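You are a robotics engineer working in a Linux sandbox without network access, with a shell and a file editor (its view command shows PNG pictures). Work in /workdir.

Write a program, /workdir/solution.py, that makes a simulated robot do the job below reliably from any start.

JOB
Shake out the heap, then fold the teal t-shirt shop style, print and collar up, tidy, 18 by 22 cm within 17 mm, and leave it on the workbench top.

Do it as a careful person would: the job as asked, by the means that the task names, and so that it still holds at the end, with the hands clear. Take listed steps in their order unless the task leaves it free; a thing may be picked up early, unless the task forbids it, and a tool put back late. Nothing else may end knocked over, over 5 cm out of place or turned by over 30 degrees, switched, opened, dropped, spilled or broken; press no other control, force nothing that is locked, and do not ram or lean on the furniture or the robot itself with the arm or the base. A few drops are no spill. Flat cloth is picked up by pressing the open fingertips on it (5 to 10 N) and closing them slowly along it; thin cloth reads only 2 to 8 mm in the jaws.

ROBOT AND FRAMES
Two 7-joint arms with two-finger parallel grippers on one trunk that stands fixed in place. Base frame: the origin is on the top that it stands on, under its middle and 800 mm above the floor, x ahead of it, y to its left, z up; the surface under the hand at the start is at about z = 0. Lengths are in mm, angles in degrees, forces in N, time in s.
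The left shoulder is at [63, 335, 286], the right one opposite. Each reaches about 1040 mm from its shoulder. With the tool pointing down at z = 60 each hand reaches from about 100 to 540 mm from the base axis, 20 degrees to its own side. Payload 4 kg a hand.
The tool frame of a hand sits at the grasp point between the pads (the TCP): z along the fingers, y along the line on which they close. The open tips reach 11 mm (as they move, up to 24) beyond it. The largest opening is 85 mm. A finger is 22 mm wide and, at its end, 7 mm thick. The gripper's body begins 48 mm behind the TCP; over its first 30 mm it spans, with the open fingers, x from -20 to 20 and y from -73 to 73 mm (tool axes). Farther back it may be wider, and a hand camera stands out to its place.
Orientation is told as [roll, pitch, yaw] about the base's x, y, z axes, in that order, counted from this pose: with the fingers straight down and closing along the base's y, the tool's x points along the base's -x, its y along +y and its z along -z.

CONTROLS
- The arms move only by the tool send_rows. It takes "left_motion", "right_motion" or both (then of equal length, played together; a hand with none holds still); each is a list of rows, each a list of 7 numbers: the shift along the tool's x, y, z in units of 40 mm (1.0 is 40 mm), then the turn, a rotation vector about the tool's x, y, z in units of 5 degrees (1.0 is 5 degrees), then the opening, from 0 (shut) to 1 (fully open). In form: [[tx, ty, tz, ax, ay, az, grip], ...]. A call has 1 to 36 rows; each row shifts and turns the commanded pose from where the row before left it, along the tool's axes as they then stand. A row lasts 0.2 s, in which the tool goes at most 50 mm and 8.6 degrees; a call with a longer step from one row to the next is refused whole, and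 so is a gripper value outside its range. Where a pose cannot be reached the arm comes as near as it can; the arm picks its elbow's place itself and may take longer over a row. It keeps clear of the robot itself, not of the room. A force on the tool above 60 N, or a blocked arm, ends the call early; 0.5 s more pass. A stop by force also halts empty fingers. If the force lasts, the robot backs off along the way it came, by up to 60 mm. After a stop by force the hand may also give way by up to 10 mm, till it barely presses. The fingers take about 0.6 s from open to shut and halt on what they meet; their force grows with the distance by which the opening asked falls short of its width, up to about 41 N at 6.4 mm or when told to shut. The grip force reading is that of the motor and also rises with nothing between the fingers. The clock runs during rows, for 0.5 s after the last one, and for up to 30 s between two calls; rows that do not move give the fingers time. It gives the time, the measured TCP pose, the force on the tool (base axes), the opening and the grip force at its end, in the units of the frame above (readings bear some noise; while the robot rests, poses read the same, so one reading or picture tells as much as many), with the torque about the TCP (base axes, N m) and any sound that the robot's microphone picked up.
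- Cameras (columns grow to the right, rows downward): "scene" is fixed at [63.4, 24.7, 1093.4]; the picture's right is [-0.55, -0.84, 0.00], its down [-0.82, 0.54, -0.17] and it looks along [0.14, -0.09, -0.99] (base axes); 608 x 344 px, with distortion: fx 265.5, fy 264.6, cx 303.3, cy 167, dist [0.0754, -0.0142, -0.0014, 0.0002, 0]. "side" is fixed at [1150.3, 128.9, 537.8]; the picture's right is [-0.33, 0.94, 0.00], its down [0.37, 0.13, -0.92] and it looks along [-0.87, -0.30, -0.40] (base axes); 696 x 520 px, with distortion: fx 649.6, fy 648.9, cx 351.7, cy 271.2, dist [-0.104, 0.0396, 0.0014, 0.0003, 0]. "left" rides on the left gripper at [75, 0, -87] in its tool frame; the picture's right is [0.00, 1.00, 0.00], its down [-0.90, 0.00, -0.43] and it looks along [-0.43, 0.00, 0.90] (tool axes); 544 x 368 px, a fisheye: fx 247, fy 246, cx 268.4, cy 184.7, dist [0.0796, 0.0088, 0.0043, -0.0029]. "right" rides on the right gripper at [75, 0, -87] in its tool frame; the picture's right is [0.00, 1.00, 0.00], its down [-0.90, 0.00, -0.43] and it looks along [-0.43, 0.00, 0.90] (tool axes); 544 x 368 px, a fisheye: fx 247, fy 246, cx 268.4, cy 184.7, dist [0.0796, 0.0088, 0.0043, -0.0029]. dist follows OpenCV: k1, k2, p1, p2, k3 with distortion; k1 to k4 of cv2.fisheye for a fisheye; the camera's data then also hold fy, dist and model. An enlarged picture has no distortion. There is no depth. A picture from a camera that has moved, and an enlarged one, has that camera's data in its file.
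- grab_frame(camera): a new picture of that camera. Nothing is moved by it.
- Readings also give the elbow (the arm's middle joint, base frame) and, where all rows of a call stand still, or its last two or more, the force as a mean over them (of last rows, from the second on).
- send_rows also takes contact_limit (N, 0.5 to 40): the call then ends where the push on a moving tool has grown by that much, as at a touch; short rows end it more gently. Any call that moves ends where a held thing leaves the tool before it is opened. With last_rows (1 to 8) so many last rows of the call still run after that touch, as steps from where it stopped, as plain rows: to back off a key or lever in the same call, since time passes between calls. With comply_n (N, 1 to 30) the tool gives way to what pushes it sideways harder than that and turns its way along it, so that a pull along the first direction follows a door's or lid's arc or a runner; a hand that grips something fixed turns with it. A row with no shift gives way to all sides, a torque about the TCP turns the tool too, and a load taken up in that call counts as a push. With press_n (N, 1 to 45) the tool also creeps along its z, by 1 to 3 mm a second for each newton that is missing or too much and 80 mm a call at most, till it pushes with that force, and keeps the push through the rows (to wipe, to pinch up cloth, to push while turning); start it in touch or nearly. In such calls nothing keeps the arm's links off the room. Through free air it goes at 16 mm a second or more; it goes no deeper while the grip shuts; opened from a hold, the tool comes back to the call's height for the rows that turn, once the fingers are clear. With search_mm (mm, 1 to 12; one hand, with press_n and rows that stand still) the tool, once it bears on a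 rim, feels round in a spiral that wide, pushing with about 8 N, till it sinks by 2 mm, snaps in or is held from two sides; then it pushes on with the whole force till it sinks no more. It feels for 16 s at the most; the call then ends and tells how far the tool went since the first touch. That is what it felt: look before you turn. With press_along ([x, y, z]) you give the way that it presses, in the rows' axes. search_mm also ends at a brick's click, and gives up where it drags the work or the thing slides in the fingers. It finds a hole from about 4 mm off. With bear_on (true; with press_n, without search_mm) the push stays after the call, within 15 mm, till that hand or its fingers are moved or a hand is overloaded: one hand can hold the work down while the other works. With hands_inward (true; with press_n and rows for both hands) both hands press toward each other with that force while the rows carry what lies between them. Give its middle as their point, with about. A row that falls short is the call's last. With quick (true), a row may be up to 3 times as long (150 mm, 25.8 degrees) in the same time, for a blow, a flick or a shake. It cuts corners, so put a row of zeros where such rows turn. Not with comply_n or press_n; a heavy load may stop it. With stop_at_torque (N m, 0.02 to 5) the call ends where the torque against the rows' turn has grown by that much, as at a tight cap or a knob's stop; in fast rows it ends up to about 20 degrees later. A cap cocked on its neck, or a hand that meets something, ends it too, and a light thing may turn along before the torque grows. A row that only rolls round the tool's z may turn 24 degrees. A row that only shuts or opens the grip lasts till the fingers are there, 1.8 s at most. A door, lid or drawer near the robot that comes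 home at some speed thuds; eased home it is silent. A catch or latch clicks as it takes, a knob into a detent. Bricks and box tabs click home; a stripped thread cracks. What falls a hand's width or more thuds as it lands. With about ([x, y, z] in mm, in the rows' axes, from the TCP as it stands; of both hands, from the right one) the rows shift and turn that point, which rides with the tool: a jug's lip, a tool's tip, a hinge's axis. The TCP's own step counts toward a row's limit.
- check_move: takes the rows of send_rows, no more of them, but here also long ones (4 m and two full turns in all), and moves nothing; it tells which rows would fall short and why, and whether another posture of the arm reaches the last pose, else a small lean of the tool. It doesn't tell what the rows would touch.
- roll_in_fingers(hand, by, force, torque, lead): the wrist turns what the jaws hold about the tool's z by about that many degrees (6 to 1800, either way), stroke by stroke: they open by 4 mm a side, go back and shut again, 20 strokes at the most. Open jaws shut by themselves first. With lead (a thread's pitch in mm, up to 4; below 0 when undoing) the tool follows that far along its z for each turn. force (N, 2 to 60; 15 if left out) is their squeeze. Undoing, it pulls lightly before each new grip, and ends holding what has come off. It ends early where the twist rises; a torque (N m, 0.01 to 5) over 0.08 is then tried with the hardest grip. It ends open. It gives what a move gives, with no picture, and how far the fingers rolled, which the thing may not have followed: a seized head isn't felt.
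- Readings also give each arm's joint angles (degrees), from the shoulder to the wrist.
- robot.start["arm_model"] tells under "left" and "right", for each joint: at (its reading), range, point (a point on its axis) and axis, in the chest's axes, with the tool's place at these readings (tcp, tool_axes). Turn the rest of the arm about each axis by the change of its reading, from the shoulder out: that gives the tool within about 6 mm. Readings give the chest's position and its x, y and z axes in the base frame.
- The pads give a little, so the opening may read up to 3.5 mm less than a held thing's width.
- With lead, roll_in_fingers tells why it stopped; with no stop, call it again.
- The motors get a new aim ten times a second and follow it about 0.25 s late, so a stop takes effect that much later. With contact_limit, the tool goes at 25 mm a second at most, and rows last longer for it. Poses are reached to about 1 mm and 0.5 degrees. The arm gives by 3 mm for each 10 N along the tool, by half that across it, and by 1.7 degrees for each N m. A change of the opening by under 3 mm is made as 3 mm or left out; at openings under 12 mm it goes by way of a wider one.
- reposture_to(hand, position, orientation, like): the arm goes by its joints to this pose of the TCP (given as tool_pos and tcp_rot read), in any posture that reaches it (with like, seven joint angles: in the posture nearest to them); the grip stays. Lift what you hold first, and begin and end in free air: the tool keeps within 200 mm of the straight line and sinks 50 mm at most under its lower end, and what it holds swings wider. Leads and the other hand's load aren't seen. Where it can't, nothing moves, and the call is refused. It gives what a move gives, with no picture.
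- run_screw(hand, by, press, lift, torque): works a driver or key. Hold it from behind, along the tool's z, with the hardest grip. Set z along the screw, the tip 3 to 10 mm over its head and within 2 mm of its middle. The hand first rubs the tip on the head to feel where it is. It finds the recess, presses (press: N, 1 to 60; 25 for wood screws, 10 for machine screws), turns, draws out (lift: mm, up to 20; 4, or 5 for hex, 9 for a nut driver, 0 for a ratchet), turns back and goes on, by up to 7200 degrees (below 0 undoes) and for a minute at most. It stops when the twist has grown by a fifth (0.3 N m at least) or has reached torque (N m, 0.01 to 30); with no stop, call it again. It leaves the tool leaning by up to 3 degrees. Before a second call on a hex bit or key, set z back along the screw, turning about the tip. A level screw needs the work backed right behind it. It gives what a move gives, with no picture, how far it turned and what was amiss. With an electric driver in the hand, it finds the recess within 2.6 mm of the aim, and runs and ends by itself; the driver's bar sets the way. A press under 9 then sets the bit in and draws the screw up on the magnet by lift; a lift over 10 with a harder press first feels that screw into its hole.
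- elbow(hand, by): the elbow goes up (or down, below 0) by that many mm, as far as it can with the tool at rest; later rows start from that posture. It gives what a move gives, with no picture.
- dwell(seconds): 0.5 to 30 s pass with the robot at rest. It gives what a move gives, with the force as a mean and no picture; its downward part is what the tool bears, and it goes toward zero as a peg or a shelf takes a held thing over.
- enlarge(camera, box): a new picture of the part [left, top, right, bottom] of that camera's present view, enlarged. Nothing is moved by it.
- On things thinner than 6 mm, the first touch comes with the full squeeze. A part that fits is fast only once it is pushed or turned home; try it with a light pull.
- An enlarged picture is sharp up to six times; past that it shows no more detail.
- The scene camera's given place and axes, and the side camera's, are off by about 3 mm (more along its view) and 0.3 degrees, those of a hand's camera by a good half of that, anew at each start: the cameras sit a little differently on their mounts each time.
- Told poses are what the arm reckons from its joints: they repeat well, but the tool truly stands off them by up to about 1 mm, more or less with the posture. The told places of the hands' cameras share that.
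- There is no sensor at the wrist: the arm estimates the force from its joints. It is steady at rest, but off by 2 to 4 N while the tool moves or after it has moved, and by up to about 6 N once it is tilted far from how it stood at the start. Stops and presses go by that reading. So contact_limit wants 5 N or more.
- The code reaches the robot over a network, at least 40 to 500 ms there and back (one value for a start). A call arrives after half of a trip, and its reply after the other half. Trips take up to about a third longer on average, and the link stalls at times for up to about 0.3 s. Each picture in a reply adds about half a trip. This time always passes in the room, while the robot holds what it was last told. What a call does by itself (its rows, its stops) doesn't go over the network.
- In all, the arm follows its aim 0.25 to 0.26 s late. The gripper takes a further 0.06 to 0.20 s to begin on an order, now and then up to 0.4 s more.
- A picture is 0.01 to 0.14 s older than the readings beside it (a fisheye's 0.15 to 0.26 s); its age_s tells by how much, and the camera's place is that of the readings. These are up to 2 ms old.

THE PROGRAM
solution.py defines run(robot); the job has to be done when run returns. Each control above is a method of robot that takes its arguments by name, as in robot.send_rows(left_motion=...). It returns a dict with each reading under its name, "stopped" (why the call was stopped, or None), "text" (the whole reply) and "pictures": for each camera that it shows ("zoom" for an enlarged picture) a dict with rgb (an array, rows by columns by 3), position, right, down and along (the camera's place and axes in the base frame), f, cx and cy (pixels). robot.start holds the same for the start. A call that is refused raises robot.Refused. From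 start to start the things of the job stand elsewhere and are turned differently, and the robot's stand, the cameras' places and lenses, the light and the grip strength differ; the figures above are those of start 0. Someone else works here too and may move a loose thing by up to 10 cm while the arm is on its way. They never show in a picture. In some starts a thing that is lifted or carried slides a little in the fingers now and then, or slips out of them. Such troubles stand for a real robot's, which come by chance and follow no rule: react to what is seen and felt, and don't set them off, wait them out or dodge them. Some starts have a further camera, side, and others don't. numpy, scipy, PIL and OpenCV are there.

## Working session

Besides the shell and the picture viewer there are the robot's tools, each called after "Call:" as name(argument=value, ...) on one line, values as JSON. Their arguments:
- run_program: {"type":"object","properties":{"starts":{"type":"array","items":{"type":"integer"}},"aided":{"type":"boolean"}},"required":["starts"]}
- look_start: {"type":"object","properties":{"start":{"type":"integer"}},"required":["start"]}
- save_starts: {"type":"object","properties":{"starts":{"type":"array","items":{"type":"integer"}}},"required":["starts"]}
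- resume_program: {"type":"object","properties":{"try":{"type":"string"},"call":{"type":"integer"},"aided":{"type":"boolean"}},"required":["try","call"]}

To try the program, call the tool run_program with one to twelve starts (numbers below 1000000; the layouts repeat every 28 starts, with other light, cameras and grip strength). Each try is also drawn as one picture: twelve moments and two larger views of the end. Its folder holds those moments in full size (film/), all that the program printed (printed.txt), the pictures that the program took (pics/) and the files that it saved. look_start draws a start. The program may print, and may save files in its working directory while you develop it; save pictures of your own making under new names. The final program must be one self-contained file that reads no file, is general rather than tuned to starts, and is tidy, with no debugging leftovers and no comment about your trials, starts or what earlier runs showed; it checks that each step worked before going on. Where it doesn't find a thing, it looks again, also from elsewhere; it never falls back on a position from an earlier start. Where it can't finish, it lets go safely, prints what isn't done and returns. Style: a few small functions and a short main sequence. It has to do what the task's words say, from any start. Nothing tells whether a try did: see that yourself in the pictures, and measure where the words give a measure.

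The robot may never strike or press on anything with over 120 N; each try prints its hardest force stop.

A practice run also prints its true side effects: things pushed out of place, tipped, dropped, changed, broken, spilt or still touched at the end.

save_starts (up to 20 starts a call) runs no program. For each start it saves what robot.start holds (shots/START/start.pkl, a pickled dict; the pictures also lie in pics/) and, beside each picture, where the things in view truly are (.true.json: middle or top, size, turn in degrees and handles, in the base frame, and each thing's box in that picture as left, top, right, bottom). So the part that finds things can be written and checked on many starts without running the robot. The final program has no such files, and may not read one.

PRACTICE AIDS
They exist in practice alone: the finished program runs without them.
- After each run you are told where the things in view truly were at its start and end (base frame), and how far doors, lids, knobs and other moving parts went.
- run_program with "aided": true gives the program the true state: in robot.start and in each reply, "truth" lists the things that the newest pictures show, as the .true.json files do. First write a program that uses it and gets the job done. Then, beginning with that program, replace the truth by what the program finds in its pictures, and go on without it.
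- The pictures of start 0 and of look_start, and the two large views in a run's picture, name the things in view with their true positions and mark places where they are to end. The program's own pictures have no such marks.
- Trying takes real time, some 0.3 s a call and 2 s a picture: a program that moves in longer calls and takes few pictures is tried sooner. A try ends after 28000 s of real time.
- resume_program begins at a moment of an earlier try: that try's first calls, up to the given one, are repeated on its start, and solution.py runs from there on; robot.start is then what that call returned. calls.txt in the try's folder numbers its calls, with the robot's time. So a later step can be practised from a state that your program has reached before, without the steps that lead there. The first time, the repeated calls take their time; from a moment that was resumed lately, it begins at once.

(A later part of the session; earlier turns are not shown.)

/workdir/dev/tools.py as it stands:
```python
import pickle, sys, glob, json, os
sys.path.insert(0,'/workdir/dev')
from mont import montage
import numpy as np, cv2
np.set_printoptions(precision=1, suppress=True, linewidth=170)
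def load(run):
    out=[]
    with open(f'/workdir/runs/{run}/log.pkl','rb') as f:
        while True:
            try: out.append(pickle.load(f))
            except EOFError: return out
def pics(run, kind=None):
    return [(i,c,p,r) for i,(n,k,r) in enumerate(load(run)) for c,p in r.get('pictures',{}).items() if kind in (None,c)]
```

```bash
cd /workdir && cat dev/motion.py dev/vision.py
```

```text
"""Shakes out a t-shirt, lays it flat on its print, and folds it shop style.

Lengths are in mm and angles in degrees, in the robot's base frame. A "frame" (x, y, angle)
places the shirt's own coordinates on the bench: origin at the back of the neck, y toward the collar.
"""
import contextlib

import cv2
import numpy as np
from scipy.optimize import least_squares
from scipy.spatial.transform import Rotation

HANDS = ("left", "right")
UPPER_ARM, FOREARM, WRIST_TO_TIP = 421.0, 314.0, 333.5
TIP = 24.0                # shut fingertips beyond the TCP
OPEN = 85.0
DOWN = np.diag([-1.0, 1.0, -1.0])
UP = np.array([0.0, 0.0, 1.0])
MAST = np.zeros(2)        # the camera's mast stands between the arms


class Trouble(Exception):
    """A step did not work; the shirt is put down and looked at again."""


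# ---------------------------------------------------------------- geometry

def norm(v):
    return np.linalg.norm(v, axis=-1)


def unit(v):
    return np.asarray(v, float) / np.maximum(norm(v), 1e-9)[..., None]


def heading(v):
    return np.degrees(np.arctan2(v[..., 1], v[..., 0]))


def toward(angle):
    return np.stack([np.cos(np.radians(angle)), np.sin(np.radians(angle))], -1)


def across(v):
    return np.stack([-v[..., 1], v[..., 0]], -1)


def between(a, b):
    return np.degrees(np.arccos(np.clip((unit(a) * unit(b)).sum(-1), -1, 1)))


def wrap(angle, period=360):
    return (angle + period / 2) % period - period / 2


def over(value):
    return np.maximum(value, 0)


def at(xy, z):
    xy = np.asarray(xy, float)[..., :2]
    return np.concatenate([xy, np.broadcast_to(z, xy.shape[:-1])[..., None]], -1)


def gap(point, a, b):
    """Distance, seen from above, of a point from the stretch between a and b."""
    way, offset = b[..., :2] - a[..., :2], point[..., :2] - a[..., :2]
    share = np.clip((offset * way).sum(-1) / ((way * way).sum(-1) + 1e-9), 0, 1)
    return norm(offset - share[..., None] * way)


def place(frame, points):
    """Points given in a frame (or in many frames), in the base frame; a height is kept."""
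    points = np.asarray(points, float)
    x_axis = toward(frame[..., None, 2])
    xy = frame[..., None, :2] + points[:, :1] * x_axis + points[:, 1:2] * across(x_axis)
    return at(xy, points[:, 2]) if points.shape[1] == 3 else xy


def along(polygon, spacing):
    """Evenly spaced points on a closed polygon."""
    return np.vstack([np.linspace(a, b, int(np.ceil(norm(b - a) / spacing)), endpoint=False)
                      for a, b in zip(polygon, np.roll(polygon, -1, 0))])


# ---------------------------------------------------------------- arms

def pose(tip, yaw, lean=(0, 0), opening=0):
    """Fingertip place, yaw, the way the fingers lean (degrees, as a level vector), opening."""
    return np.array([*tip, yaw, *lean, opening], float)


def axes_of(p):
    lean = Rotation.from_rotvec([p[5], -p[4], 0], degrees=True)
    return (lean * Rotation.from_euler("z", p[3], degrees=True)).as_matrix() @ DOWN


def finger_axis(lean):
    angle = np.radians(norm(lean))
    return at(unit(lean) * np.sin(angle)[..., None], -np.cos(angle))


def arm_points(shoulder, tip, lean):
    """Elbow, wrist and strain (0 where the pose is comfortable) of an elbow-up arm."""
    axis = finger_axis(lean)
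    wrist = tip - WRIST_TO_TIP * axis
    span, ahead = norm(wrist - shoulder), unit(wrist - shoulder)
    forward = np.clip((UPPER_ARM ** 2 + span ** 2 - FOREARM ** 2) / (2 * span), -UPPER_ARM, UPPER_ARM)
    upward = np.sqrt(UPPER_ARM ** 2 - forward ** 2)
    elbow = shoulder + ahead * forward[..., None] + unit(UP - ahead[..., 2:] * ahead) * upward[..., None]
    outward = unit((tip - shoulder)[..., :2])
    elbow_out, wrist_out = (((joint - shoulder)[..., :2] * outward).sum(-1) for joint in (elbow, wrist))
    mast = np.minimum(gap(MAST, wrist, tip), gap(MAST, wrist, elbow))
    strain = (over(span - 712) + over(275 - span) + over(200 - wrist_out) + over(35 - elbow_out)
              + 5 * over(between(wrist - elbow, axis) - 109) + over(120 - mast))
    return elbow, wrist, strain


class Arms:
    def __init__(self, robot):
        self.robot = robot
        self.reading = dict(robot.start)
        model = robot.start["arm_model"]
        self.shoulder = {h: at(model[h]["point"][0], 0) + robot.start["chest position"] for h in HANDS}
        self.base_sign = {h: np.sign(model[h]["axis"][0][2]) for h in HANDS}
        self.wrist_sign = {h: np.sign(np.dot(model[h]["axis"][6], model[h]["tool_axes"][2])) for h in HANDS}
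        self.opening = {h: min(self.width(h), OPEN) for h in HANDS}

    def width(self, hand):
        return self.reading[hand + "_gripper_width"]

    def tool(self, hand):
        turn = Rotation.from_euler("xyz", self.reading[hand + "_tcp_rot"], degrees=True)
        return np.array(self.reading[hand + "_tool_pos"], float), turn.as_matrix() @ DOWN

    def wrist(self, hand):
        tcp, axes = self.tool(hand)
        return tcp - (WRIST_TO_TIP - TIP) * axes[:, 2]

    def bearing(self, hand, xy):
        return heading(np.asarray(xy)[..., :2] - self.shoulder[hand][:2])

    def now(self, hand):
        tcp, axes = self.tool(hand)
        lean = unit(axes[:2, 2]) * between(axes[:, 2], -UP)
        upright = Rotation.from_rotvec([-lean[1], lean[0], 0], degrees=True).as_matrix() @ axes
        by_joint = self.bearing(hand, tcp) + 180 - self.wrist_sign[hand] * self.reading[hand + "_joint angles"][6]
        yaw = by_joint + wrap(heading(-upright[:, 0]) - by_joint)
        return pose(tcp + TIP * axes[:, 2], yaw, lean, self.opening[hand])

    def bodies(self):
        """The robot and its mast as spheres (x, y, z, radius)."""
        links = [((0, 0, 0), (0, 0, 90), 60), ((0, 0, 90), (0, 0, 1000), 32)]
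        for hand in HANDS:
            shoulder, elbow, wrist = self.shoulder[hand], self.reading[hand + "_elbow"], self.wrist(hand)
            links += [(at(shoulder, 0), shoulder, 56), (shoulder, elbow, 66), (elbow, wrist, 66),
                      (wrist, self.tool(hand)[0], 72)]
        return np.array([[*p, radius] for a, b, radius in links for p in np.linspace(a, b, 24)])

    def reach(self, hand, tip, yaw=None, lean=(0, 0), opening=None):
        """The pose at a tip, leaning as near to the wish as the arm's reach allows."""
        tip, extra = np.asarray(tip, float), np.arange(-45, 71, 2.5)
        leans = np.asarray(lean) + extra[:, None] * toward(self.bearing(hand, tip))
        cost = 10 * arm_points(self.shoulder[hand], tip, leans)[2] + np.abs(extra)
        cost += 100 * over(norm(leans) - 38 - tip[2] / 4)
        middle = self.bearing(hand, tip) + 180
        yaw = np.clip(self.now(hand)[3] if yaw is None else yaw, middle - 155, middle + 155)
        return pose(tip, yaw, leans[np.argmin(cost)], self.opening[hand] if opening is None else opening)

    def send(self, rows, **options):
        self.reading.update(self.robot.send_rows(**{h + "_motion": r for h, r in rows.items()}, **options))
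        return self.reading["stopped"]

    def rows(self, hand, poses):
        tcp, axes = self.tool(hand)
        rows = []
        for p in poses:
            new_axes = axes_of(p)
            new_tcp = p[:3] - TIP * new_axes[:, 2]
            turn = Rotation.from_matrix(axes.T @ new_axes).as_rotvec(degrees=True)
            rows.append([*(axes.T @ (new_tcp - tcp) / 40), *(turn / 5), p[6] / OPEN])
            tcp, axes = new_tcp, new_axes
        return np.array(rows).tolist()

    def follow(self, ways, step=44.0, **options):
        """Takes each hand through its list of poses, all hands in time with each other."""
        ways = {h: np.array([self.now(h), *way]) for h, way in ways.items()}
        legs = np.diff(list(ways.values()), axis=1)
        counts = np.maximum(norm(legs[..., :3]) / step, norm(legs[..., 3:6]) / 7).max(0).astype(int) + 1
        paths = {h: np.vstack([np.linspace(way[i], way[i + 1], count + 1)[1:] for i, count in enumerate(counts)])
                 for h, way in ways.items()}
        for first in range(0, counts.sum(), 36):
            parts = {h: path[first:first + 36] for h, path in paths.items()}
            self.opening.update({h: part[-1][6] for h, part in parts.items()})
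            stopped = self.send({h: self.rows(h, part) for h, part in parts.items()}, **options)
            if stopped and "contact_limit" in options:
                return True
            if stopped or any(norm(self.now(h)[:3] - part[-1][:3]) > 30 for h, part in parts.items()):
                raise Trouble(stopped or "a hand fell short of its aim")
        return False

    def raise_elbows(self):
        for hand in HANDS:
            sideways = across(toward(self.bearing(hand, self.wrist(hand))))
            if abs((self.reading[hand + "_elbow"] - self.shoulder[hand])[:2] @ sideways) > 90:
                self.reading.update(self.robot.elbow(hand=hand, by=200))

    def swing(self, hand, p):
        """Takes an empty hand to a pose by its joints, elbow up. Tells whether it got there."""
        shoulder, axes = self.shoulder[hand], axes_of(p)
        elbow, wrist, _ = arm_points(shoulder, p[:3], p[4:6])
        bearing = self.bearing(hand, wrist)
        like = [self.base_sign[hand] * bearing, between(elbow - shoulder, UP), 0,
                between(elbow - shoulder, wrist - elbow), 0, between(wrist - elbow, axes[:, 2]),
                self.wrist_sign[hand] * wrap(bearing + 180 - p[3])]
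        try:
            self.reading.update(self.robot.reposture_to(
                hand=hand, position=(p[:3] - TIP * axes[:, 2]).tolist(), like=np.array(like).tolist(),
                orientation=Rotation.from_matrix(axes @ DOWN).as_euler("xyz", degrees=True).tolist()))
        except self.robot.Refused:
            return False
        return norm(self.now(hand)[:3] - p[:3]) < 30

    def travel(self, goals):
        """Takes empty hands to their goals; a hand that finds its way barred goes last."""
        late = [h for h, p in goals.items() if not self.swing(h, p)]
        late = [h for h in late if len(goals) == 1 or not self.swing(h, goals[h])]
        for hand in late:
            ends = np.array([self.now(hand), goals[hand]])
            radii, bearings = norm(ends[:, :2] - self.shoulder[hand][:2]), self.bearing(hand, ends)
            way = np.linspace(*ends, 5)
            way[:, :2] = self.shoulder[hand][:2] + np.linspace(*radii, 5)[:, None] * toward(np.linspace(*bearings, 5))
            for p in way[1:]:
                self.follow({hand: [self.reach(hand, p[:3], p[3], p[4:6])]})
                self.raise_elbows()


# ---------------------------------------------------------------- pictures

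def project(picture, points):
    """Pixels of base-frame points in a picture; -1 for points that it cannot show."""
    local = (points - picture["position"]) @ np.array([picture["right"], picture["down"], picture["along"]]).T
    depth = np.maximum(local[..., 2], 1e-6)
    x, y = local[..., 0] / depth, local[..., 1] / depth
    r2 = x * x + y * y
    k = picture.get("dist")
    if picture.get("model") == "fisheye":
        angle = np.arctan(np.sqrt(r2))
        scale = angle * np.polyval([*k[3::-1], 1], angle ** 2) / np.sqrt(r2 + 1e-12)
        x, y = x * scale, y * scale
    elif k is not None:
        scale = np.polyval([k[4], k[1], k[0], 1], r2)
        x, y = (x * scale + 2 * k[2] * x * y + k[3] * (r2 + 2 * x * x),
                y * scale + k[2] * (r2 + 2 * y * y) + 2 * k[3] * x * y)
    pixels = np.stack([picture["cx"] + picture["f"] * x, picture["cy"] + picture.get("fy", picture["f"]) * y], -1)
    return np.where((r2 < 3.0)[..., None], pixels, -1)


class Grid:
    """A square of the bench plane as an image: columns along x, rows along y."""

    def __init__(self, middle, size, cell):
        self.origin, self.cell, self.count = np.asarray(middle[:2], float) - size / 2, cell, int(size / cell)
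        self.xy = self.place(np.stack(np.meshgrid(np.arange(self.count), np.arange(self.count)), -1))

    def place(self, cells):
        return self.origin + cells * self.cell

    def cells(self, xy):
        return (np.asarray(xy)[..., :2] - self.origin) / self.cell

    def read(self, image, xy):
        cells = np.clip(np.rint(self.cells(xy)).astype(int), 0, self.count - 1)
        return image[cells[..., 1], cells[..., 0]]

    def warp(self, picture, image, height=0.0):
        pixels = project(picture, at(self.xy, height)).astype(np.float32)
        return cv2.remap(image, pixels, None, cv2.INTER_LINEAR)


def grow(mask, cells):
    """Dilates a mask, or erodes it where cells is below zero."""
    disc = cv2.getStructuringElement(cv2.MORPH_ELLIPSE, (2 * abs(cells) + 1,) * 2)
    return (cv2.dilate if cells > 0 else cv2.erode)(mask.astype(np.uint8), disc) > 0


def largest_part(mask):
    """The largest connected part of a mask, with its holes filled."""
    contours = cv2.findContours(mask.astype(np.uint8), cv2.RETR_EXTERNAL, cv2.CHAIN_APPROX_NONE)[0]
    part = np.zeros(mask.shape, np.uint8)
    if contours:
        cv2.drawContours(part, [max(contours, key=cv2.contourArea)], -1, 1, -1)
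    return part > 0


def depth_in(mask):
    """Distance in cells from a mask's edge: above zero inside it, below zero outside."""
    inside, outside = (cv2.distanceTransform(m.astype(np.uint8), cv2.DIST_L2, 5) for m in (mask, ~mask))
    return np.where(mask, inside - 0.5, 0.5 - outside)


def is_teal(rgb):
    red, green, blue = np.moveaxis(rgb.astype(np.float32), -1, 0)
    return (green - red > 0.12 * (green + red) + 4) & (np.abs(green - blue) < 0.14 * (green + blue) + 2)


def clear_pixels(picture, bodies):
    """Where a picture shows the room, not the robot (given as spheres) or the lens's rim."""
    rows, columns = picture["rgb"].shape[:2]
    clear = np.zeros((rows, columns), np.uint8)
    clear[2:-2, 2:-2] = 1
    depths = (bodies[:, :3] - picture["position"]) @ picture["along"]
    for (column, row), depth, radius in zip(project(picture, bodies[:, :3]), depths, bodies[:, 3]):
        if depth > 130 and (column, row) != (-1, -1):
            cv2.circle(clear, (int(column), int(row)), int(picture["f"] * radius / depth), 0, -1)
    if picture.get("model") == "fisheye":
        row, column = np.mgrid[:rows, :columns]
        right, down = (column - picture["cx"]) / picture["f"], (row - picture["cy"]) / picture["f"]
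        fingers = (down > 0.1) & ((np.abs(right) > 0.28) | (down > 0.52))
        clear[fingers | (np.hypot(right, down) > 1.15)] = 0
    return clear


class View:
    """Some pictures of the same moment, and the robot's body as it stood then."""

    def __init__(self, pictures, bodies):
        self.pictures = [(p, clear_pixels(p, bodies)) for p in pictures]

    def layers(self, grid, height=0.0):
        """Each picture on a grid: its colours, where they count, and whether a hand's camera took it."""
        for picture, clear in self.pictures:
            yield (grid.warp(picture, picture["rgb"], height), grid.warp(picture, clear, height) > 0,
                   picture.get("model") == "fisheye")


class Bench:
    """The map of bare bench top. Every picture votes on each cell that it shows."""

    def __init__(self):
        self.grid = Grid((200, 0), 2400, 6)
        self.votes = np.zeros((self.grid.count,) * 2)
        self.room = np.full(self.votes.shape, -100.0)

    def find_cloth(self, view):
        """The middle of the largest teal patch, or None."""
        teal = np.any([is_teal(rgb) for rgb, _, _ in view.layers(self.grid, 20)], 0)
        patch = largest_part(grow(grow(teal, -2), 2))
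        return self.grid.xy[patch].mean(0) if patch.sum() * self.grid.cell ** 2 > 8000 else None

    def add(self, view, cloth_middle):
        for rgb, seen, close in view.layers(self.grid):
            cloth = largest_part(is_teal(rgb) & (norm(self.grid.xy - cloth_middle) < 330))
            colour = np.log(cv2.GaussianBlur(rgb.astype(np.float32), (0, 0), 0.8) + 8)
            light, tint = colour.mean(-1), colour - colour.mean(-1, keepdims=True)
            slope = np.hypot(*(cv2.Sobel(light, -1, *d) for d in ((1, 0), (0, 1)))) / 8
            seen, cloth = grow(seen, -2), grow(cloth, 3)
            smooth = seen & (slope < 0.025) & ~cloth
            seeds = smooth & (self.room > 40 if self.room.max() > 40 else grow(cloth, 10))
            if seeds.sum() < 150:
                continue
            alike = (norm(tint - np.median(tint[seeds], 0)) < 0.08) & (np.abs(light - np.median(light[seeds])) < 0.42)
            labels = cv2.connectedComponents(grow(grow(smooth & alike, -2), 2).astype(np.uint8), connectivity=4)[1]
            roots = np.bincount(labels[seeds], minlength=labels.max() + 1)
            roots[0] = 0
            bare = grow((roots > 0.3 * roots.max())[labels], 1)
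            self.votes += np.where(bare, 1, np.where(cloth, 0.2, -0.45) * seen) * (1 if close else 0.3)
            self.room = depth_in(grow(grow(self.votes > 0, 3), -3)) * self.grid.cell

    def room_at(self, xy):
        return self.grid.read(self.room, xy)
```

```bash
cd /workdir && cat dev/shirt.py dev/plan.py dev/log.py dev/sights.py dev/close.py
```

```text
# ---------------------------------------------------------------- the shirt

def both_sides(half):
    half = np.array(half, float)
    return np.vstack([half, half[::-1] * [-1, 1]])


COLLAR, HEM, SIDE = 13.0, -418.0, 155.0
OUTLINE = both_sides([(10, -3), (30, 0), (52, COLLAR), (62, 4), (143, -34), (200, -72), (249, -115),
                      (189, -187), (SIDE, -170), (SIDE, HEM)])


class Sight:
    """The shirt's silhouette on the bench. The scene camera counts only where no hand's camera sees."""

    def __init__(self, view, middle):
        self.grid = Grid(middle, 1020, 2)
        teal, seen, light = np.zeros((3, self.grid.count, self.grid.count), np.float32)
        for rgb, clear, close in view.layers(self.grid, 4):
            weight = clear * (1.0 if close else 0.01)
            teal, seen, light = teal + weight * is_teal(rgb), seen + weight, light + weight * rgb[..., 0]
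        self.take(largest_part(grow(grow(teal > 0.6 * seen, 4), -4)))
        if self.area:
            self.hidden = (seen[grow(self.mask, 4) & ~self.mask] == 0).mean()
            light /= seen + 1e-6
            self.printed = grow(self.mask, -2) & (teal < 0.4 * seen) & (light > 2 * np.median(light[self.mask]))

    def take(self, mask):
        self.mask, self.area = mask, mask.sum() * self.grid.cell ** 2
        self.depth = cv2.GaussianBlur(depth_in(mask), (0, 0), 1) * self.grid.cell
        if self.area:
            self.middle = self.grid.xy[mask].mean(0)
            self.hull = cv2.convexHull(self.grid.xy[mask].astype(np.float32))[:, 0].astype(float)

    def depth_at(self, xy):
        cells = self.grid.cells(xy).astype(np.float32).reshape(1, -1, 2)
        return cv2.remap(self.depth, cells, None, cv2.INTER_LINEAR, borderMode=cv2.BORDER_REPLICATE)[0]

    def print_area(self):
        return self.printed.sum() * self.grid.cell ** 2

    def fit(self, outline, guess=None):
        """The frame in which most of an outline lies on the silhouette's edge."""
        points = along(outline, 6)
        guesses = self.guesses(outline) if guess is None else [guess]
        fits = [least_squares(lambda f: self.depth_at(place(f, points)), frame, loss="arctan", f_scale=7,
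                              jac=lambda f: self.slopes(f, points), max_nfev=25) for frame in guesses]
        return min(fits, key=lambda fit: fit.cost).x

    def slopes(self, frame, points):
        steps = np.diag([1, 1, 0.3])
        return np.stack([(self.depth_at(place(frame + d, points)) - self.depth_at(place(frame - d, points)))
                         / (2 * d.sum()) for d in steps], -1)

    def guesses(self, outline):
        coarse = cv2.GaussianBlur(self.mask.astype(np.float32), (0, 0), 4)[::3, ::3]
        edges = 0.004 * coarse - cv2.Laplacian(coarse, -1)
        centre, found = np.array([0, HEM / 2]), []
        for angle in range(0, 360, 4):
            turned = place(np.array([0.0, 0.0, angle]), np.vstack([outline, (0, 0)]) - centre)
            stencil = np.zeros((101, 101), np.float32)
            cv2.fillPoly(stencil, [np.rint(turned[:-1] / (3 * self.grid.cell) + 50).astype(np.int32)], 1)
            _, score, _, cell = cv2.minMaxLoc(cv2.filter2D(edges, -1, stencil, borderType=cv2.BORDER_CONSTANT))
            found.append((score, *(self.grid.place(3 * np.array(cell)) + turned[-1]), angle))
        return np.array(sorted(found, reverse=True))[:8, 1:]

    def matches(self, frame, points, within=7):
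        """Which of some outline points lie on the silhouette's edge."""
        return np.abs(self.depth_at(place(frame, points))) < within

    def edge(self, point, outward, span=25):
        """The place to pinch the cloth's edge, sought from a point along the way outward."""
        line = point + np.arange(-span, span, 2)[:, None] * outward
        inside = np.flatnonzero(self.depth_at(line + 14 * outward) > 0)
        return line[inside[-1] if len(inside) else 0]

    def tip(self, point):
        """A place to pinch the tip of cloth at a point of the rim, and the way that the tip points."""
        near = self.grid.xy[self.mask & (norm(self.grid.xy - point) < 45)]
        outward = unit(point - near.mean(0))
        return point - 15 * outward, outward

    def tips(self):
        """Corners of the silhouette, each with how blunt it is."""
        cover = cv2.GaussianBlur(self.mask.astype(np.float32), (0, 0), 20 / self.grid.cell)
        corners, found = self.hull, []
        while len(corners):
            blunt = self.grid.read(cover, corners)
            found.append((corners[np.argmin(blunt)], blunt.min()))
            corners = corners[norm(corners - found[-1][0]) > 50]
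        return found

    def ends(self):
        """The two points of the silhouette that lie farthest apart."""
        distance = norm(self.hull[:, None] - self.hull)
        return self.hull[list(np.unravel_index(np.argmax(distance), distance.shape))]


# ---------------------------------------------------------------- choosing places

def other(hand):
    return HANDS[1 - HANDS.index(hand)]


class Planner:
    """Costs, roughly in mm of shortfall, of places for the hands and the cloth."""

    def __init__(self, arms, bench):
        self.arms, self.bench = arms, bench
        radius, height, lean = np.meshgrid(np.arange(5, 1500, 10), np.arange(0, 640, 20), np.arange(-35, 71, 5),
                                           indexing="ij")
        shoulder, ahead = arms.shoulder["left"], np.array([1.0, 0.0])
        tips = at(shoulder[:2] + radius[..., None] * ahead, height)
        strain = arm_points(shoulder, tips, lean[..., None] * ahead)[2] + 5 * over(np.abs(lean) - 30 - height / 4)
        self.table = (3 * strain + np.abs(lean) * np.where(height < 100, 0.6, 0.2) + 3 * over(175 - radius)).min(-1)

    def effort(self, hand, tips):
        shoulder, other_base = self.arms.shoulder[hand], self.arms.shoulder[other(hand)]
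        radius = np.minimum(norm((tips - shoulder)[..., :2]), 1490)
        cost = self.table[(radius / 10).astype(int), np.rint(tips[..., 2] / 20).astype(int)]
        mast = gap(MAST, shoulder, tips)
        cost = cost + over(170 - mast) + 4 * over(135 - mast) + 3 * over(190 - gap(other_base, shoulder, tips))
        room = self.bench.room_at(tips)
        return cost + np.where(tips[..., 2] < 140, 3 * over(48 - room), 1.5 * over(30 - room))

    def crowding(self, left, right):
        a, b = (self.arms.shoulder[h] for h in HANDS)

        def parted(p, q, start, end):
            normal = across((end - start)[..., :2])
            return ((p - start)[..., :2] * normal).sum(-1) * ((q - start)[..., :2] * normal).sum(-1) < 0

        apart = np.minimum(gap(left, b, right), gap(right, a, left))
        crossed = parted(a, left, b, right) & parted(b, right, a, left)
        return 3 * over(np.minimum(norm((left - right)[..., :2]), 190) - np.where(crossed, -apart, apart))

    def pair(self, left, right):
        """The cost of a path for both hands: its worst point, and a little of the rest."""
        cost = self.effort("left", left) + self.effort("right", right) + self.crowding(left, right)
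        return cost.max(-1) + 0.3 * cost.mean(-1)

    def pair_either(self, first, second):
        return np.minimum(self.pair(first, second), self.pair(second, first))

    def cramped(self, points, margin=15):
        short = over(margin - self.bench.room_at(points))
        return 3 * short.max(-1) + 8 * short.mean(-1)

    def best_frame(self, cost):
        spots = self.bench.grid.xy[::5, ::5].reshape(-1, 2)
        spots = spots[(self.bench.room_at(spots) > 0) & (norm(spots - (250, 0)) < 650)]
        frames = np.vstack([at(spots, angle) for angle in np.arange(-180.0, 180, 15)])
        nearby = np.mgrid[-24:25:8, -24:25:8, -12:13:4].reshape(3, -1).T
        frames = (frames[np.argsort(cost(frames))[:6], None] + nearby).reshape(-1, 3)
        costs = cost(frames)
        return costs.min(), frames[np.argmin(costs)]

    def fold_cost(self, frames, fold):
        """The costs of a fold with the left hand at its first grip, and at its second."""
        first, second = (place(frames, path[::len(path) // 2]) for path in fold)
        return np.stack([self.pair(first, second), self.pair(second, first)])

    def folds_cost(self, frames):
        return sum(self.fold_cost(frames, fold).min(0) for fold in (side_fold(1), side_fold(-1), top_fold()))

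    def lay(self, held, grip, length, shape, sides, then):
        """Where to lay what both hands hold. The grip is the left hand's place in the cloth's frame for side 1."""
        def paths(frames, side):
            ways = [place(frames, laying(s * grip[0], grip[1], length)) for s in (side, -side)]
            halfway = [at((way[..., :1, :2] + held[h]) / 2, length * 0.8) for h, way in zip(HANDS, ways)]
            return [np.concatenate(parts, -2) for parts in zip(halfway, ways)]

        def cost(frames, side):
            return self.pair(*paths(frames, side)) + self.cramped(place(frames, shape)) + then(frames)

        return min(((*self.best_frame(lambda frames: cost(frames, side)), side) for side in sides), key=lambda c: c[0])

    def strip(self, hand, start):
        """Where one hand hangs and shakes the shirt, and the frame in which it then draws it out."""
        def cost(frames):
            head, tail = (place(frames, [(0, y, 0)]) for y in (0, 30 - STRIP))
            drawing = self.effort(hand, place(frames, [(0, -STRIP, 300), (0, -STRIP / 2, 160), (0, 0, 0)])).max(-1)
            return (self.pair_either(head, tail) + drawing
                    + self.cramped(place(frames, [(0, y) for y in np.linspace(-STRIP, -60, 6)]), 110)
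                    + 0.05 * norm(tail[..., 0, :2] - start))

        frame = self.best_frame(cost)[1]
        tail = place(frame, [(0, -STRIP)])[0]
        spots = self.bench.grid.xy[::3, ::3].reshape(-1, 2)
        spots = spots[self.bench.room_at(spots) > 0]
        ways = np.concatenate([np.linspace(end, spots, 7, axis=1)[:, 1:] for end in (start, tail)], 1)
        costs = (self.effort(hand, at(spots, HANG)) + self.effort(hand, at(ways, 300)).max(-1)
                 + self.cramped(ways, 100) + 0.1 * norm(spots - start) + 0.2 * norm(spots - tail))
        return spots[np.argmin(costs)], frame

    def viewpoints(self, target, turn):
        """Poses from which the hands' cameras see a place, for the hands that can get there."""
        offsets = np.vstack([r * toward(np.arange(turn, turn + 360, 20)) for r in (100, 170, 240, 310, 380)])
        tips = np.vstack([at(target + offsets, z) for z in (330, 380, 430)])
        leans = unit(target - tips[:, :2]) * np.degrees(np.arctan(norm(target - tips[:, :2]) / tips[:, 2]))[:, None]
        plain = 0.5 * (430 - tips[:, 2]) + 2 * over(norm(leans) - 22) + 0.3 * over(-self.bench.room_at(tips) - 60)
        costs = {}
        for hand in HANDS:
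            shoulder = self.arms.shoulder[hand]
            _, wrists, strain = arm_points(shoulder, tips, leans)
            clear = np.minimum(gap(MAST, shoulder, wrists), gap(MAST, wrists, tips))
            costs[hand] = (plain + 10 * strain + 5 * over(185 - clear) + 0.02 * norm((tips - shoulder)[:, :2])
                           + 5 * over(230 - gap(self.arms.shoulder[other(hand)], wrists, tips)))
        both = (costs["left"][:, None] + costs["right"] + 2 * self.crowding(tips[:, None], tips)
                + 3 * over(280 - norm(tips[:, None, :2] - tips[:, :2])))
        picks = dict(zip(HANDS, np.unravel_index(np.argmin(both), both.shape)))
        if both.min() > 260:
            hand = min(HANDS, key=lambda h: costs[h].min())
            picks = {hand: np.argmin(costs[hand])}
        poses = {}
        for hand, i in picks.items():
            middle = self.arms.bearing(hand, tips[i]) + 180
            twist = wrap(heading(leans[i]) + 180 - middle)
            poses[hand] = pose(tips[i], middle + (twist if abs(twist) < 150 else wrap(twist, 180)), leans[i], OPEN)
        return poses

    def parking(self, hand, busy):
        """A resting pose clear of the places that the other hand goes to."""
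        shoulder = self.arms.shoulder[hand]
        spots = at(shoulder[:2] + 330 * toward(np.sign(shoulder[1]) * np.arange(-50, 101, 10)), 330)[:, None]
        apart = np.minimum(gap(spots, self.arms.shoulder[other(hand)], busy), gap(busy, shoulder, spots)).min(-1)
        costs = (3 * over(280 - apart) + 0.4 * over(-self.bench.room_at(spots[:, 0]))
                 + 0.05 * norm(spots[:, 0] - self.arms.now(hand)[:3]))
        spot = spots[np.argmin(costs), 0]
        return self.arms.reach(hand, spot, self.arms.bearing(hand, spot) + 180)


import pickle, time
LOG = None
class Logged:
    def __init__(s, robot):
        s.r = robot; s.start = robot.start; s.Refused = robot.Refused; s.t0 = time.time(); s.n = 0; s.k = 0; s.truth = None; s.t = 0
        s.f = open('log.pkl', 'wb'); pickle.dump(('start', {}, dict(robot.start)), s.f); s.txt = open('log.txt', 'w')
    def say(s, *a): print(*a, file=s.txt, flush=True)
    def __getattr__(s, name):
        def call(**kw):
            try:
                r = getattr(s.r, name)(**kw)
            except s.Refused as e:
                s.say('REFUSED', name, kw.get('hand'), np.round(kw.get('position', 0)), e); raise
            s.n += 1; s.t = r.get('time_s') or s.t
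            pickle.dump((name, kw, dict(r)), s.f); s.f.flush()
            line = f"#{s.n} {name} t={r.get('time_s')} real={time.time()-s.t0:.0f} " + ' '.join(f'{k}={len(v) if "motion" in k else np.round(v).astype(int).tolist() if isinstance(v, list) else v}' for k, v in kw.items() if k != 'orientation')
            if r.get('stopped'): line += f" STOP={r['stopped'][:100]}"
            for h in ('left', 'right'):
                if h + '_tool_pos' in r and (h + '_motion' in kw or kw.get('hand') == h):
                    line += f"\n     {h[0]} p={r[h+'_tool_pos']} r={[round(x) for x in r[h+'_tcp_rot']]} F={r[h+'_force']} w={r[h+'_gripper_width']} g={r[h+'_grip_force']} q={[round(x) for x in r[h+'_joint angles']]}"
            extra = [l for l in r.get('text', '').split('\n') if not l.startswith(('left_', 'right_', 'chest', 'time_s', 'stopped in')) and 'joints allow' not in l]
            if extra and name not in ('grab_frame', 'enlarge'): line += '\n     ' + ' | '.join(extra)[:300]
            for t in r.get('truth', []):
                if 'shirt' in t['name']: s.truth = t
            s.say(line)
            return r
        return call
def note(text, sight=None, frame=None):
    if LOG is None: return
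    LOG.say(f'NOTE #{LOG.n} t={LOG.t}', text)
    if sight is not None:
        LOG.k += 1
        if LOG.truth:
            t = LOG.truth; c = np.array(t['corners'])[:, :2]
            LOG.say(f"TRUTH open={t.get('lies_open')} top={t['top_z']} size={norm(c - np.roll(c, 1, 0)).round()[:2]}", {k: v for k, v in t.items() if k not in ('name', 'box', 'corners', 'lies_open', 'top_z')})
        pickle.dump((text, sight.view.pictures, sight.grid.origin + 510, frame, LOG.truth, LOG.n), open(f'sight{LOG.k:02d}.pkl', 'wb'))
def snap(worker, hand, rad=90):
    p = LOG.start['pictures'].get('side') or SIDE_CAM.setdefault('p', None) or SIDE_CAM.__setitem__('p', LOG.grab_frame(camera='side')['pictures']['side']) or SIDE_CAM['p']
    P = worker.arms.now(hand)[:3] - UP * (rad - 90); (u, v), r = project(p, P), p['f'] * rad / ((P - p['position']) @ p['along']); H, W = p['rgb'].shape[:2]
    if r < u < W - r and r < v < H - r:
        LOG.enlarge(camera='side', box=[float(x) for x in (max(0, u - 1.3 * r), v - r, min(W, u + 1.3 * r), v + r)])
SIDE_CAM = {}
def instrument(robot):
    global LOG
    LOG = Logged(robot)
    init = Sight.__init__
    def keep(s, view, middle): init(s, view, middle); s.view = view
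    Sight.__init__ = keep
    def logged(cls, name):
        f = getattr(cls, name)
        def g(*a, **k):
            t = time.process_time(); r = f(*a, **k); LOG.say('PLAN', name, str(r).replace('\n', ' ')[:200], f'{time.process_time() - t:.1f}s'); return r
        setattr(cls, name, g)
    np.set_printoptions(precision=0, suppress=True)
    for n in ('lay', 'strip'): logged(Planner, n)
    if 'variant' in globals(): variant(robot)
    return LOG
IDS = {0: (549, -244), 1: (169, -573), 2: (123, -67), 3: (582, -325), 4: (496, -242), 5: (586, -296), 6: (77, 850), 7: (511, -254), 8: (39, 843), 9: (47, 808), 10: (481, -174), 11: (519, -224), 12: (614, -310), 13: (580, -326), 14: (164, -96), 15: (419, -230), 16: (368, 545), 17: (46, 836), 18: (528, -258), 19: (513, -303), 20: (586, -309), 21: (52, 805), 22: (488, -166), 23: (423, -245), 24: (408, -227), 25: (64, 812), 26: (531, -237), 27: (441, -222)}
def start_id(robot):
    c = [t for t in robot.start['truth'] if 'shirt' in t['name']][0]['centre'][:2]
    return min(IDS, key=lambda s: norm(np.subtract(IDS[s], c)))
from tools import *
exec(''.join(open(f'dev/{n}.py').read() for n in ('motion','vision','shirt')))
def sight_of(f):
    text,pictures,mid,frame,truth,n=pickle.load(open(f,'rb')); v=View([],None); v.pictures=pictures
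    return Sight(v,mid),v,text,frame,truth,n
def draw(f,half=330,overlay=True):
    s,v,text,frame,truth,n=sight_of(f)
    g=Grid(s.middle,2*half,2*half/400); acc=np.zeros((g.count,g.count,3)); w=np.zeros((g.count,g.count,1))
    for (rgb,clear,_),(p,_) in zip(v.layers(g,4),v.pictures):
        k=clear[...,None]*(1 if p.get('model')=='fisheye' else .01); acc+=k*rgb; w+=k
    im=(acc/(w+1e-9)).astype(np.uint8)[...,::-1].copy()
    if overlay and frame is not None and not text.startswith('rect'):
        pts=along(OUTLINE,12); m=s.matches(frame,pts)
        for q,k in zip(g.cells(place(frame,pts)),m): cv2.circle(im,tuple(q.astype(int)),1,(0,255,0) if k else (0,0,255),-1)
    im=np.ascontiguousarray(np.rot90(im[::-1]))
    words=text.split()
    t=(f"{words[3]} {words[5]} {words[-1][:5]}" if words[0]=='area' else text[:24])
    cv2.putText(im,f"{f.split('start')[1].split('/')[0]} #{n} {t}",(4,22),0,0.75,(0,255,255),2)
    return im
if __name__=='__main__':
    cols=int(sys.argv[1]); ims=[]
    for run in sys.argv[2:]:
        run,_,sel=run.partition(':'); fs=sorted(glob.glob(f'runs/{run}/sight*.pkl'))
        if sel: fs=eval(f'fs[{sel}]')
        row=[draw(f) for f in fs]; ims+=row+[np.zeros_like(row[0])]*(-len(row)%cols)
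    montage(ims,'v/a.png',cols,1700//cols)
from sights import *
# args: cols half run:index[:camidx] ... shirt-frame aligned raw view from one hand camera
cols,half=int(sys.argv[1]),float(sys.argv[2]); ims=[]
for a in sys.argv[3:]:
    run,i,*rest=a.split(':'); f=sorted(glob.glob(f'runs/{run}/sight*.pkl'))[int(i)]
    s,v,text,frame,truth,n=sight_of(f); cy=float(rest[0]) if rest else -200; asp=float(rest[1]) if len(rest)>1 else 1
    x,y=np.meshgrid(np.arange(-half,half,1.),np.arange(cy+half*asp,cy-half*asp,-1.)); P=at(place(frame,np.stack([x,y],-1).reshape(-1,2)).reshape(x.shape+(2,)),4)
    im=np.zeros(x.shape+(3,),np.uint8); order=sorted(v.pictures,key=lambda pc:(pc[0].get('model')=='fisheye',cv2.remap(pc[1],project(pc[0],P).astype('f4'),None,0).sum()))
    for p,c in order:
        m=project(p,P).astype('f4'); k=cv2.remap(c,m,None,0)>0; im[k]=cv2.remap(p['rgb'],m,None,cv2.INTER_CUBIC)[k]
    im=np.clip(im[...,::-1]*(125/np.median(im[...,1][is_teal(im)])),0,255).astype(np.uint8).copy()
    for q in along(OUTLINE,14): cv2.circle(im,(int(q[0]+half),int(cy+half*asp-q[1])),1,(0,0,255),-1)
    cv2.putText(im,f"{run[9:]} #{n}",(4,22),0,0.7,(0,255,255),2); ims.append(im)
montage(ims,'v/a.png',cols,min(1700//cols,int(2*half)))
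```

```bash
cd /workdir && rm -f v/a.png && python3 dev/sights.py 6 007_start0 007_start5 007_start12 && for s in 0 5 12; do grep 'NOTE\|REFUSED' runs/007_start$s/log.txt | cut -c1-110; echo; done
```

```text
REFUSED reposture_to left [459. -99. 452.] it found no way there; nothing moved
NOTE #12 t=28.6 area 26348 share 0.19 shoulders 0.22 print 0 last None
NOTE #28 t=77.9 area 48868 share 0.28 shoulders 0.02 print 0 last tip
NOTE #46 t=125.4 area 91632 share 0.58 shoulders 1.00 print 0 last ends
NOTE #62 t=172.0 area 129432 share 0.68 shoulders 0.63 print 0 last shoulders
NOTE #71 t=225.7 w 0.71
NOTE #90 t=278.2 p 0.60
NOTE #104 t=321.5 rect [301. 422.]
NOTE #118 t=372.6 rect [168. 423.]
REFUSED reposture_to left [ 252. -127.  452.] it found no way there; nothing moved
NOTE #132 t=449.6 rect [186. 221.]
NOTE #143 t=480.6 rect [185. 228.]

REFUSED reposture_to left [ 498. -151.  452.] it found no way there; nothing moved
NOTE #12 t=27.9 area 25960 share 0.19 shoulders 0.22 print 0 last None
NOTE #28 t=79.6 area 64408 share 0.40 shoulders 1.00 print 0 last tip
NOTE #46 t=132.8 area 97504 share 0.56 shoulders 1.00 print 0 last ends
NOTE #63 t=179.0 area 126452 share 0.68 shoulders 0.02 print 0 last shoulders
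NOTE #72 t=232.0 w 0.61
NOTE #86 t=273.1 rect [297. 403.]
NOTE #100 t=319.7 rect [188. 407.]
NOTE #114 t=374.4 rect [189. 407.]
NOTE #125 t=405.8 rect [189. 407.]

REFUSED reposture_to left [ 489. -112.  451.] it found no way there; nothing moved
NOTE #12 t=28.0 area 26752 share 0.19 shoulders 0.22 print 0 last None
NOTE #28 t=73.4 area 56800 share 0.30 shoulders 0.00 print 0 last tip
NOTE #46 t=116.9 area 98456 share 0.55 shoulders 1.00 print 0 last ends
NOTE #63 t=175.6 area 116544 share 0.60 shoulders 0.00 print 0 last shoulders
NOTE #72 t=229.9 w 0.62
NOTE #92 t=291.3 rect [450. 382.]
NOTE #112 t=351.9 rect [397. 311.]
REFUSED reposture_to left [ 255. -108.  452.] it found no way there; nothing moved
NOTE #125 t=392.8 rect [236. 248.]
NOTE #136 t=429.4 rect [242. 254.]
```

View /workdir/v/a.png

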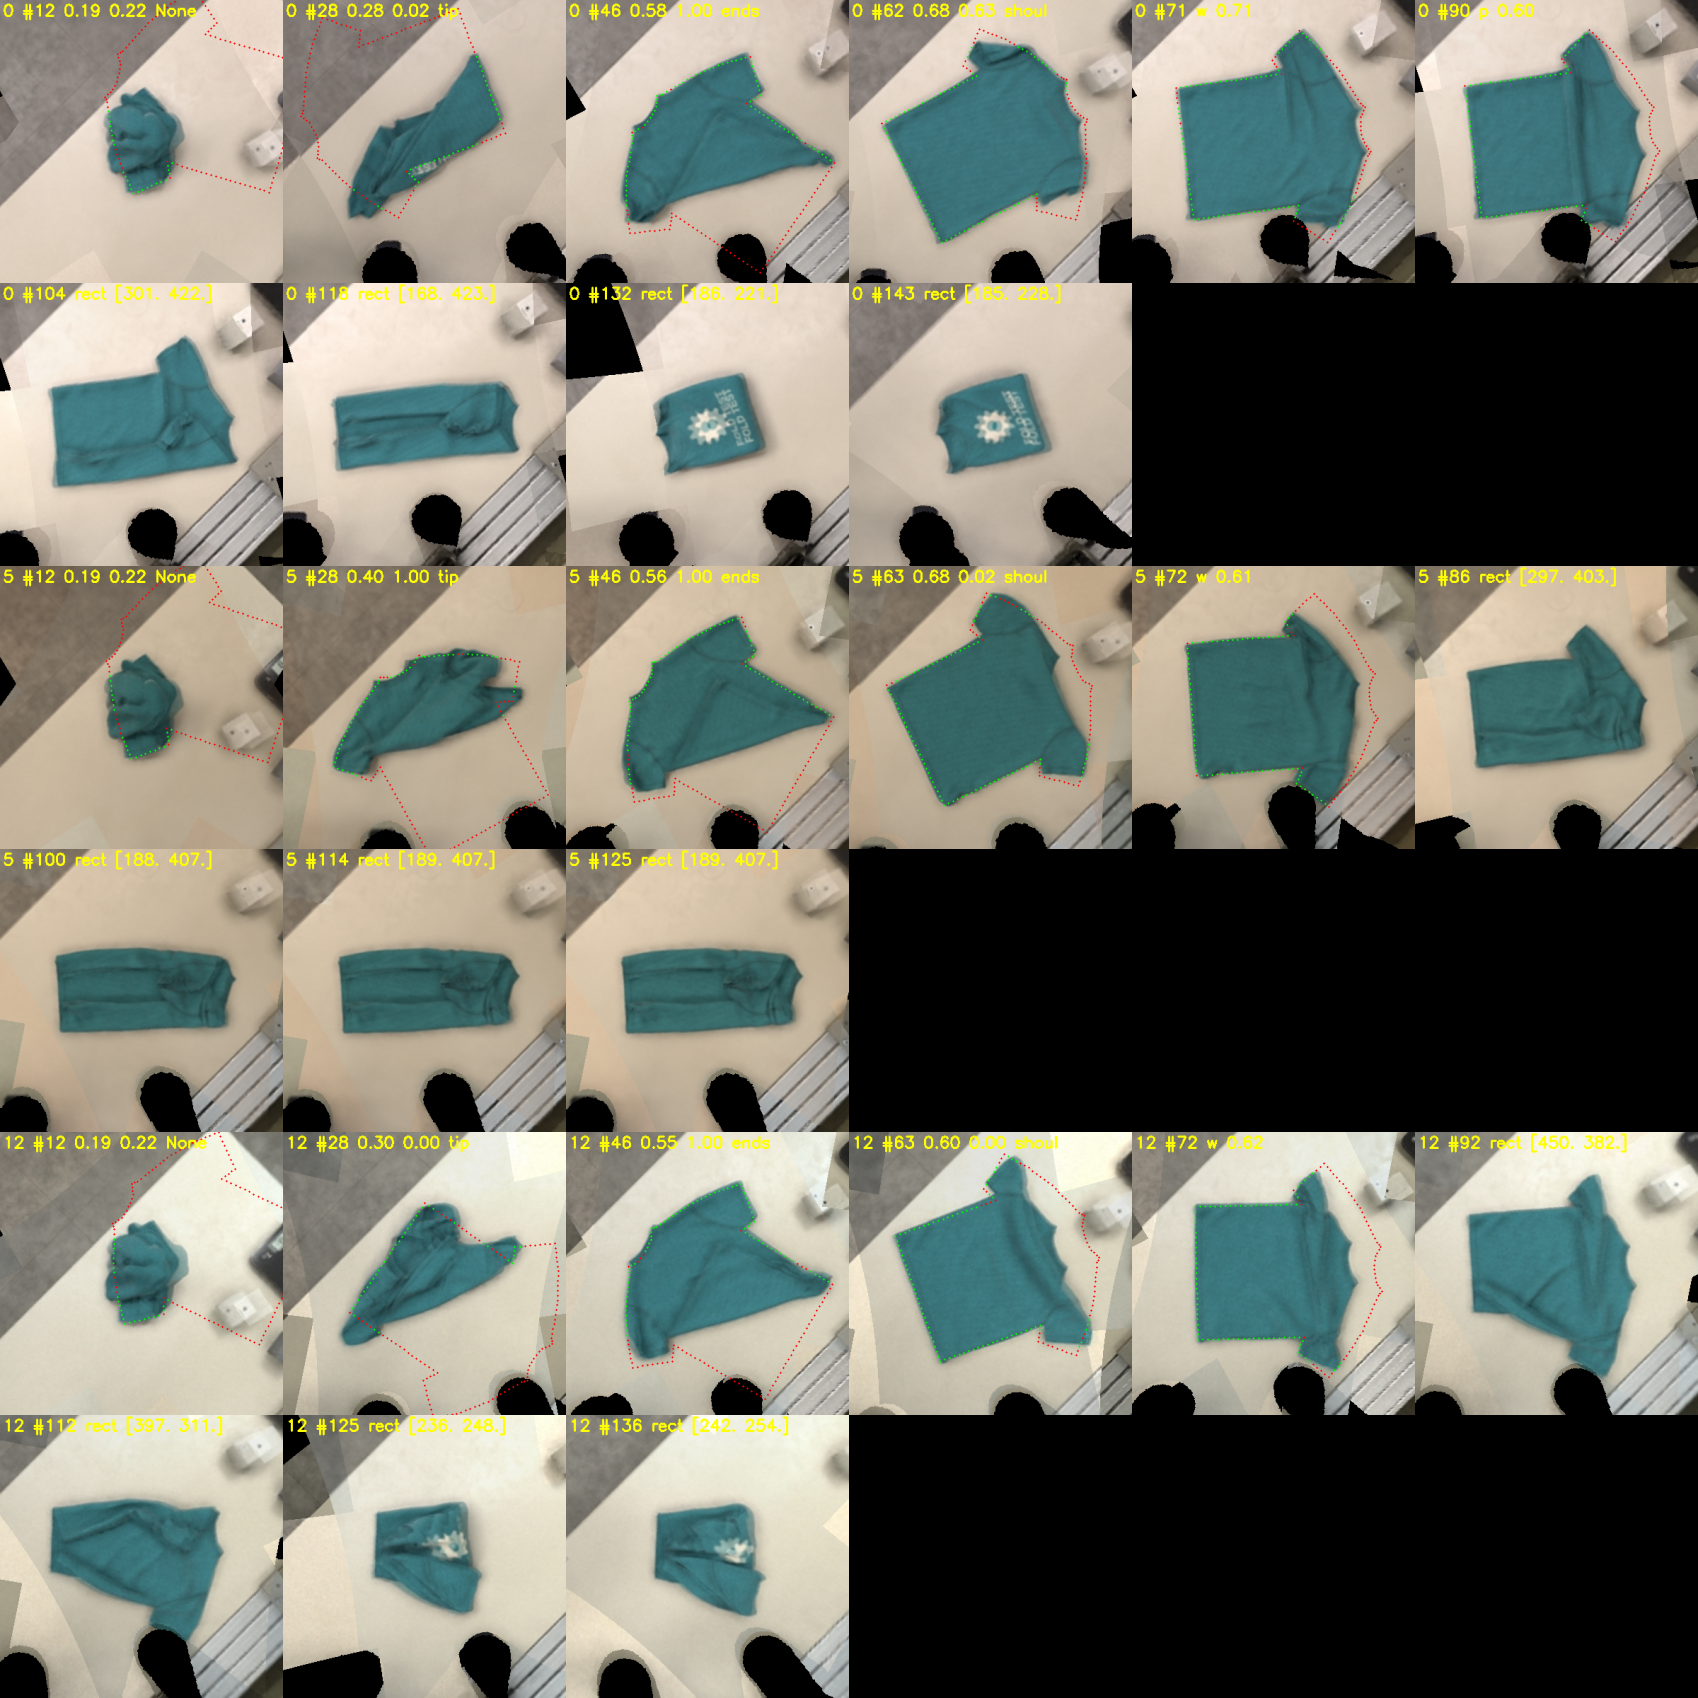

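```bash
cd /workdir && rm -f v/a.png && python3 dev/sights.py 9 007_start2:1:10 007_start13:1:10 007_start16:1:10 007_start19:1:10 007_start3:1:10 007_start4:1:10 007_start10:1:10 && grep TRUTH runs/007_start0/log.txt | cut -c1-400
```

```text
TRUTH open=0.21 top=111.0 size=[ 90. 224.] {'centre': [549.0, -244.0, 32.0], 'own_corners': [[594.0, -179.0, 1.0], [555.0, -241.0, 1.0], [440.0, -222.0, 1.0], [643.0, -248.0, 1.0]], 'neck': [479.0, -296.0, 5.0]}
TRUTH open=0.38 top=46.0 size=[419. 158.] {'centre': [315.0, -94.0, 15.0], 'own_corners': [[508.0, -198.0, 2.0], [322.0, -128.0, 15.0], [145.0, 75.0, 5.0], [386.0, -214.0, 1.0]], 'neck': [332.0, -8.0, 5.0]}
TRUTH open=0.66 top=34.0 size=[491. 324.] {'centre': [319.0, -272.0, 5.0], 'own_corners': [[294.0, -543.0, 8.0], [405.0, -284.0, 6.0], [168.0, -84.0, 5.0], [536.0, -328.0, 1.0]], 'neck': [397.0, -115.0, 2.0]}
TRUTH open=0.9 top=35.0 size=[352. 339.] {'centre': [383.0, -284.0, 5.0], 'own_corners': [[141.0, -153.0, 14.0], [413.0, -23.0, 8.0], [575.0, -270.0, 12.0], [265.0, -468.0, 6.0]], 'neck': [466.0, -455.0, 2.0]}
TRUTH open=0.92 top=32.0 size=[350. 448.] {'centre': [292.0, -314.0, 4.0], 'own_corners': [[110.0, -110.0, 13.0], [412.0, -84.0, 10.0], [535.0, -377.0, 7.0], [99.0, -445.0, 9.0]], 'neck': [313.0, -502.0, 2.0]}
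TRUTH open=0.88 top=32.0 size=[332. 456.] {'centre': [287.0, -322.0, 5.0], 'own_corners': [[108.0, -127.0, 11.0], [411.0, -99.0, 10.0], [527.0, -389.0, 7.0], [91.0, -449.0, 8.0]], 'neck': [303.0, -499.0, 2.0]}
TRUTH open=0.66 top=35.0 size=[426. 314.] {'centre': [306.0, -319.0, 6.0], 'own_corners': [[248.0, -111.0, 11.0], [399.0, -95.0, 10.0], [506.0, -412.0, 7.0], [332.0, -415.0, 20.0]], 'neck': [282.0, -513.0, 2.0]}
TRUTH open=0.48 top=37.0 size=[423. 149.] {'centre': [286.0, -321.0, 8.0], 'own_corners': [[244.0, -106.0, 24.0], [284.0, -116.0, 13.0], [282.0, -433.0, 26.0], [327.0, -420.0, 17.0]], 'neck': [276.0, -513.0, 2.0]}
TRUTH open=0.27 top=40.0 size=[231. 170.] {'centre': [276.0, -155.0, 14.0], 'own_corners': [[244.0, -98.0, 18.0], [288.0, -100.0, 10.0], [260.0, -92.0, 7.0], [303.0, -137.0, 14.0]], 'neck': [207.0, -49.0, 2.0]}
TRUTH open=0.27 top=37.0 size=[224. 179.] {'centre': [276.0, -155.0, 13.0], 'own_corners': [[244.0, -97.0, 18.0], [288.0, -100.0, 10.0], [260.0, -92.0, 7.0], [303.0, -137.0, 14.0]], 'neck': [207.0, -49.0, 2.0]}
```

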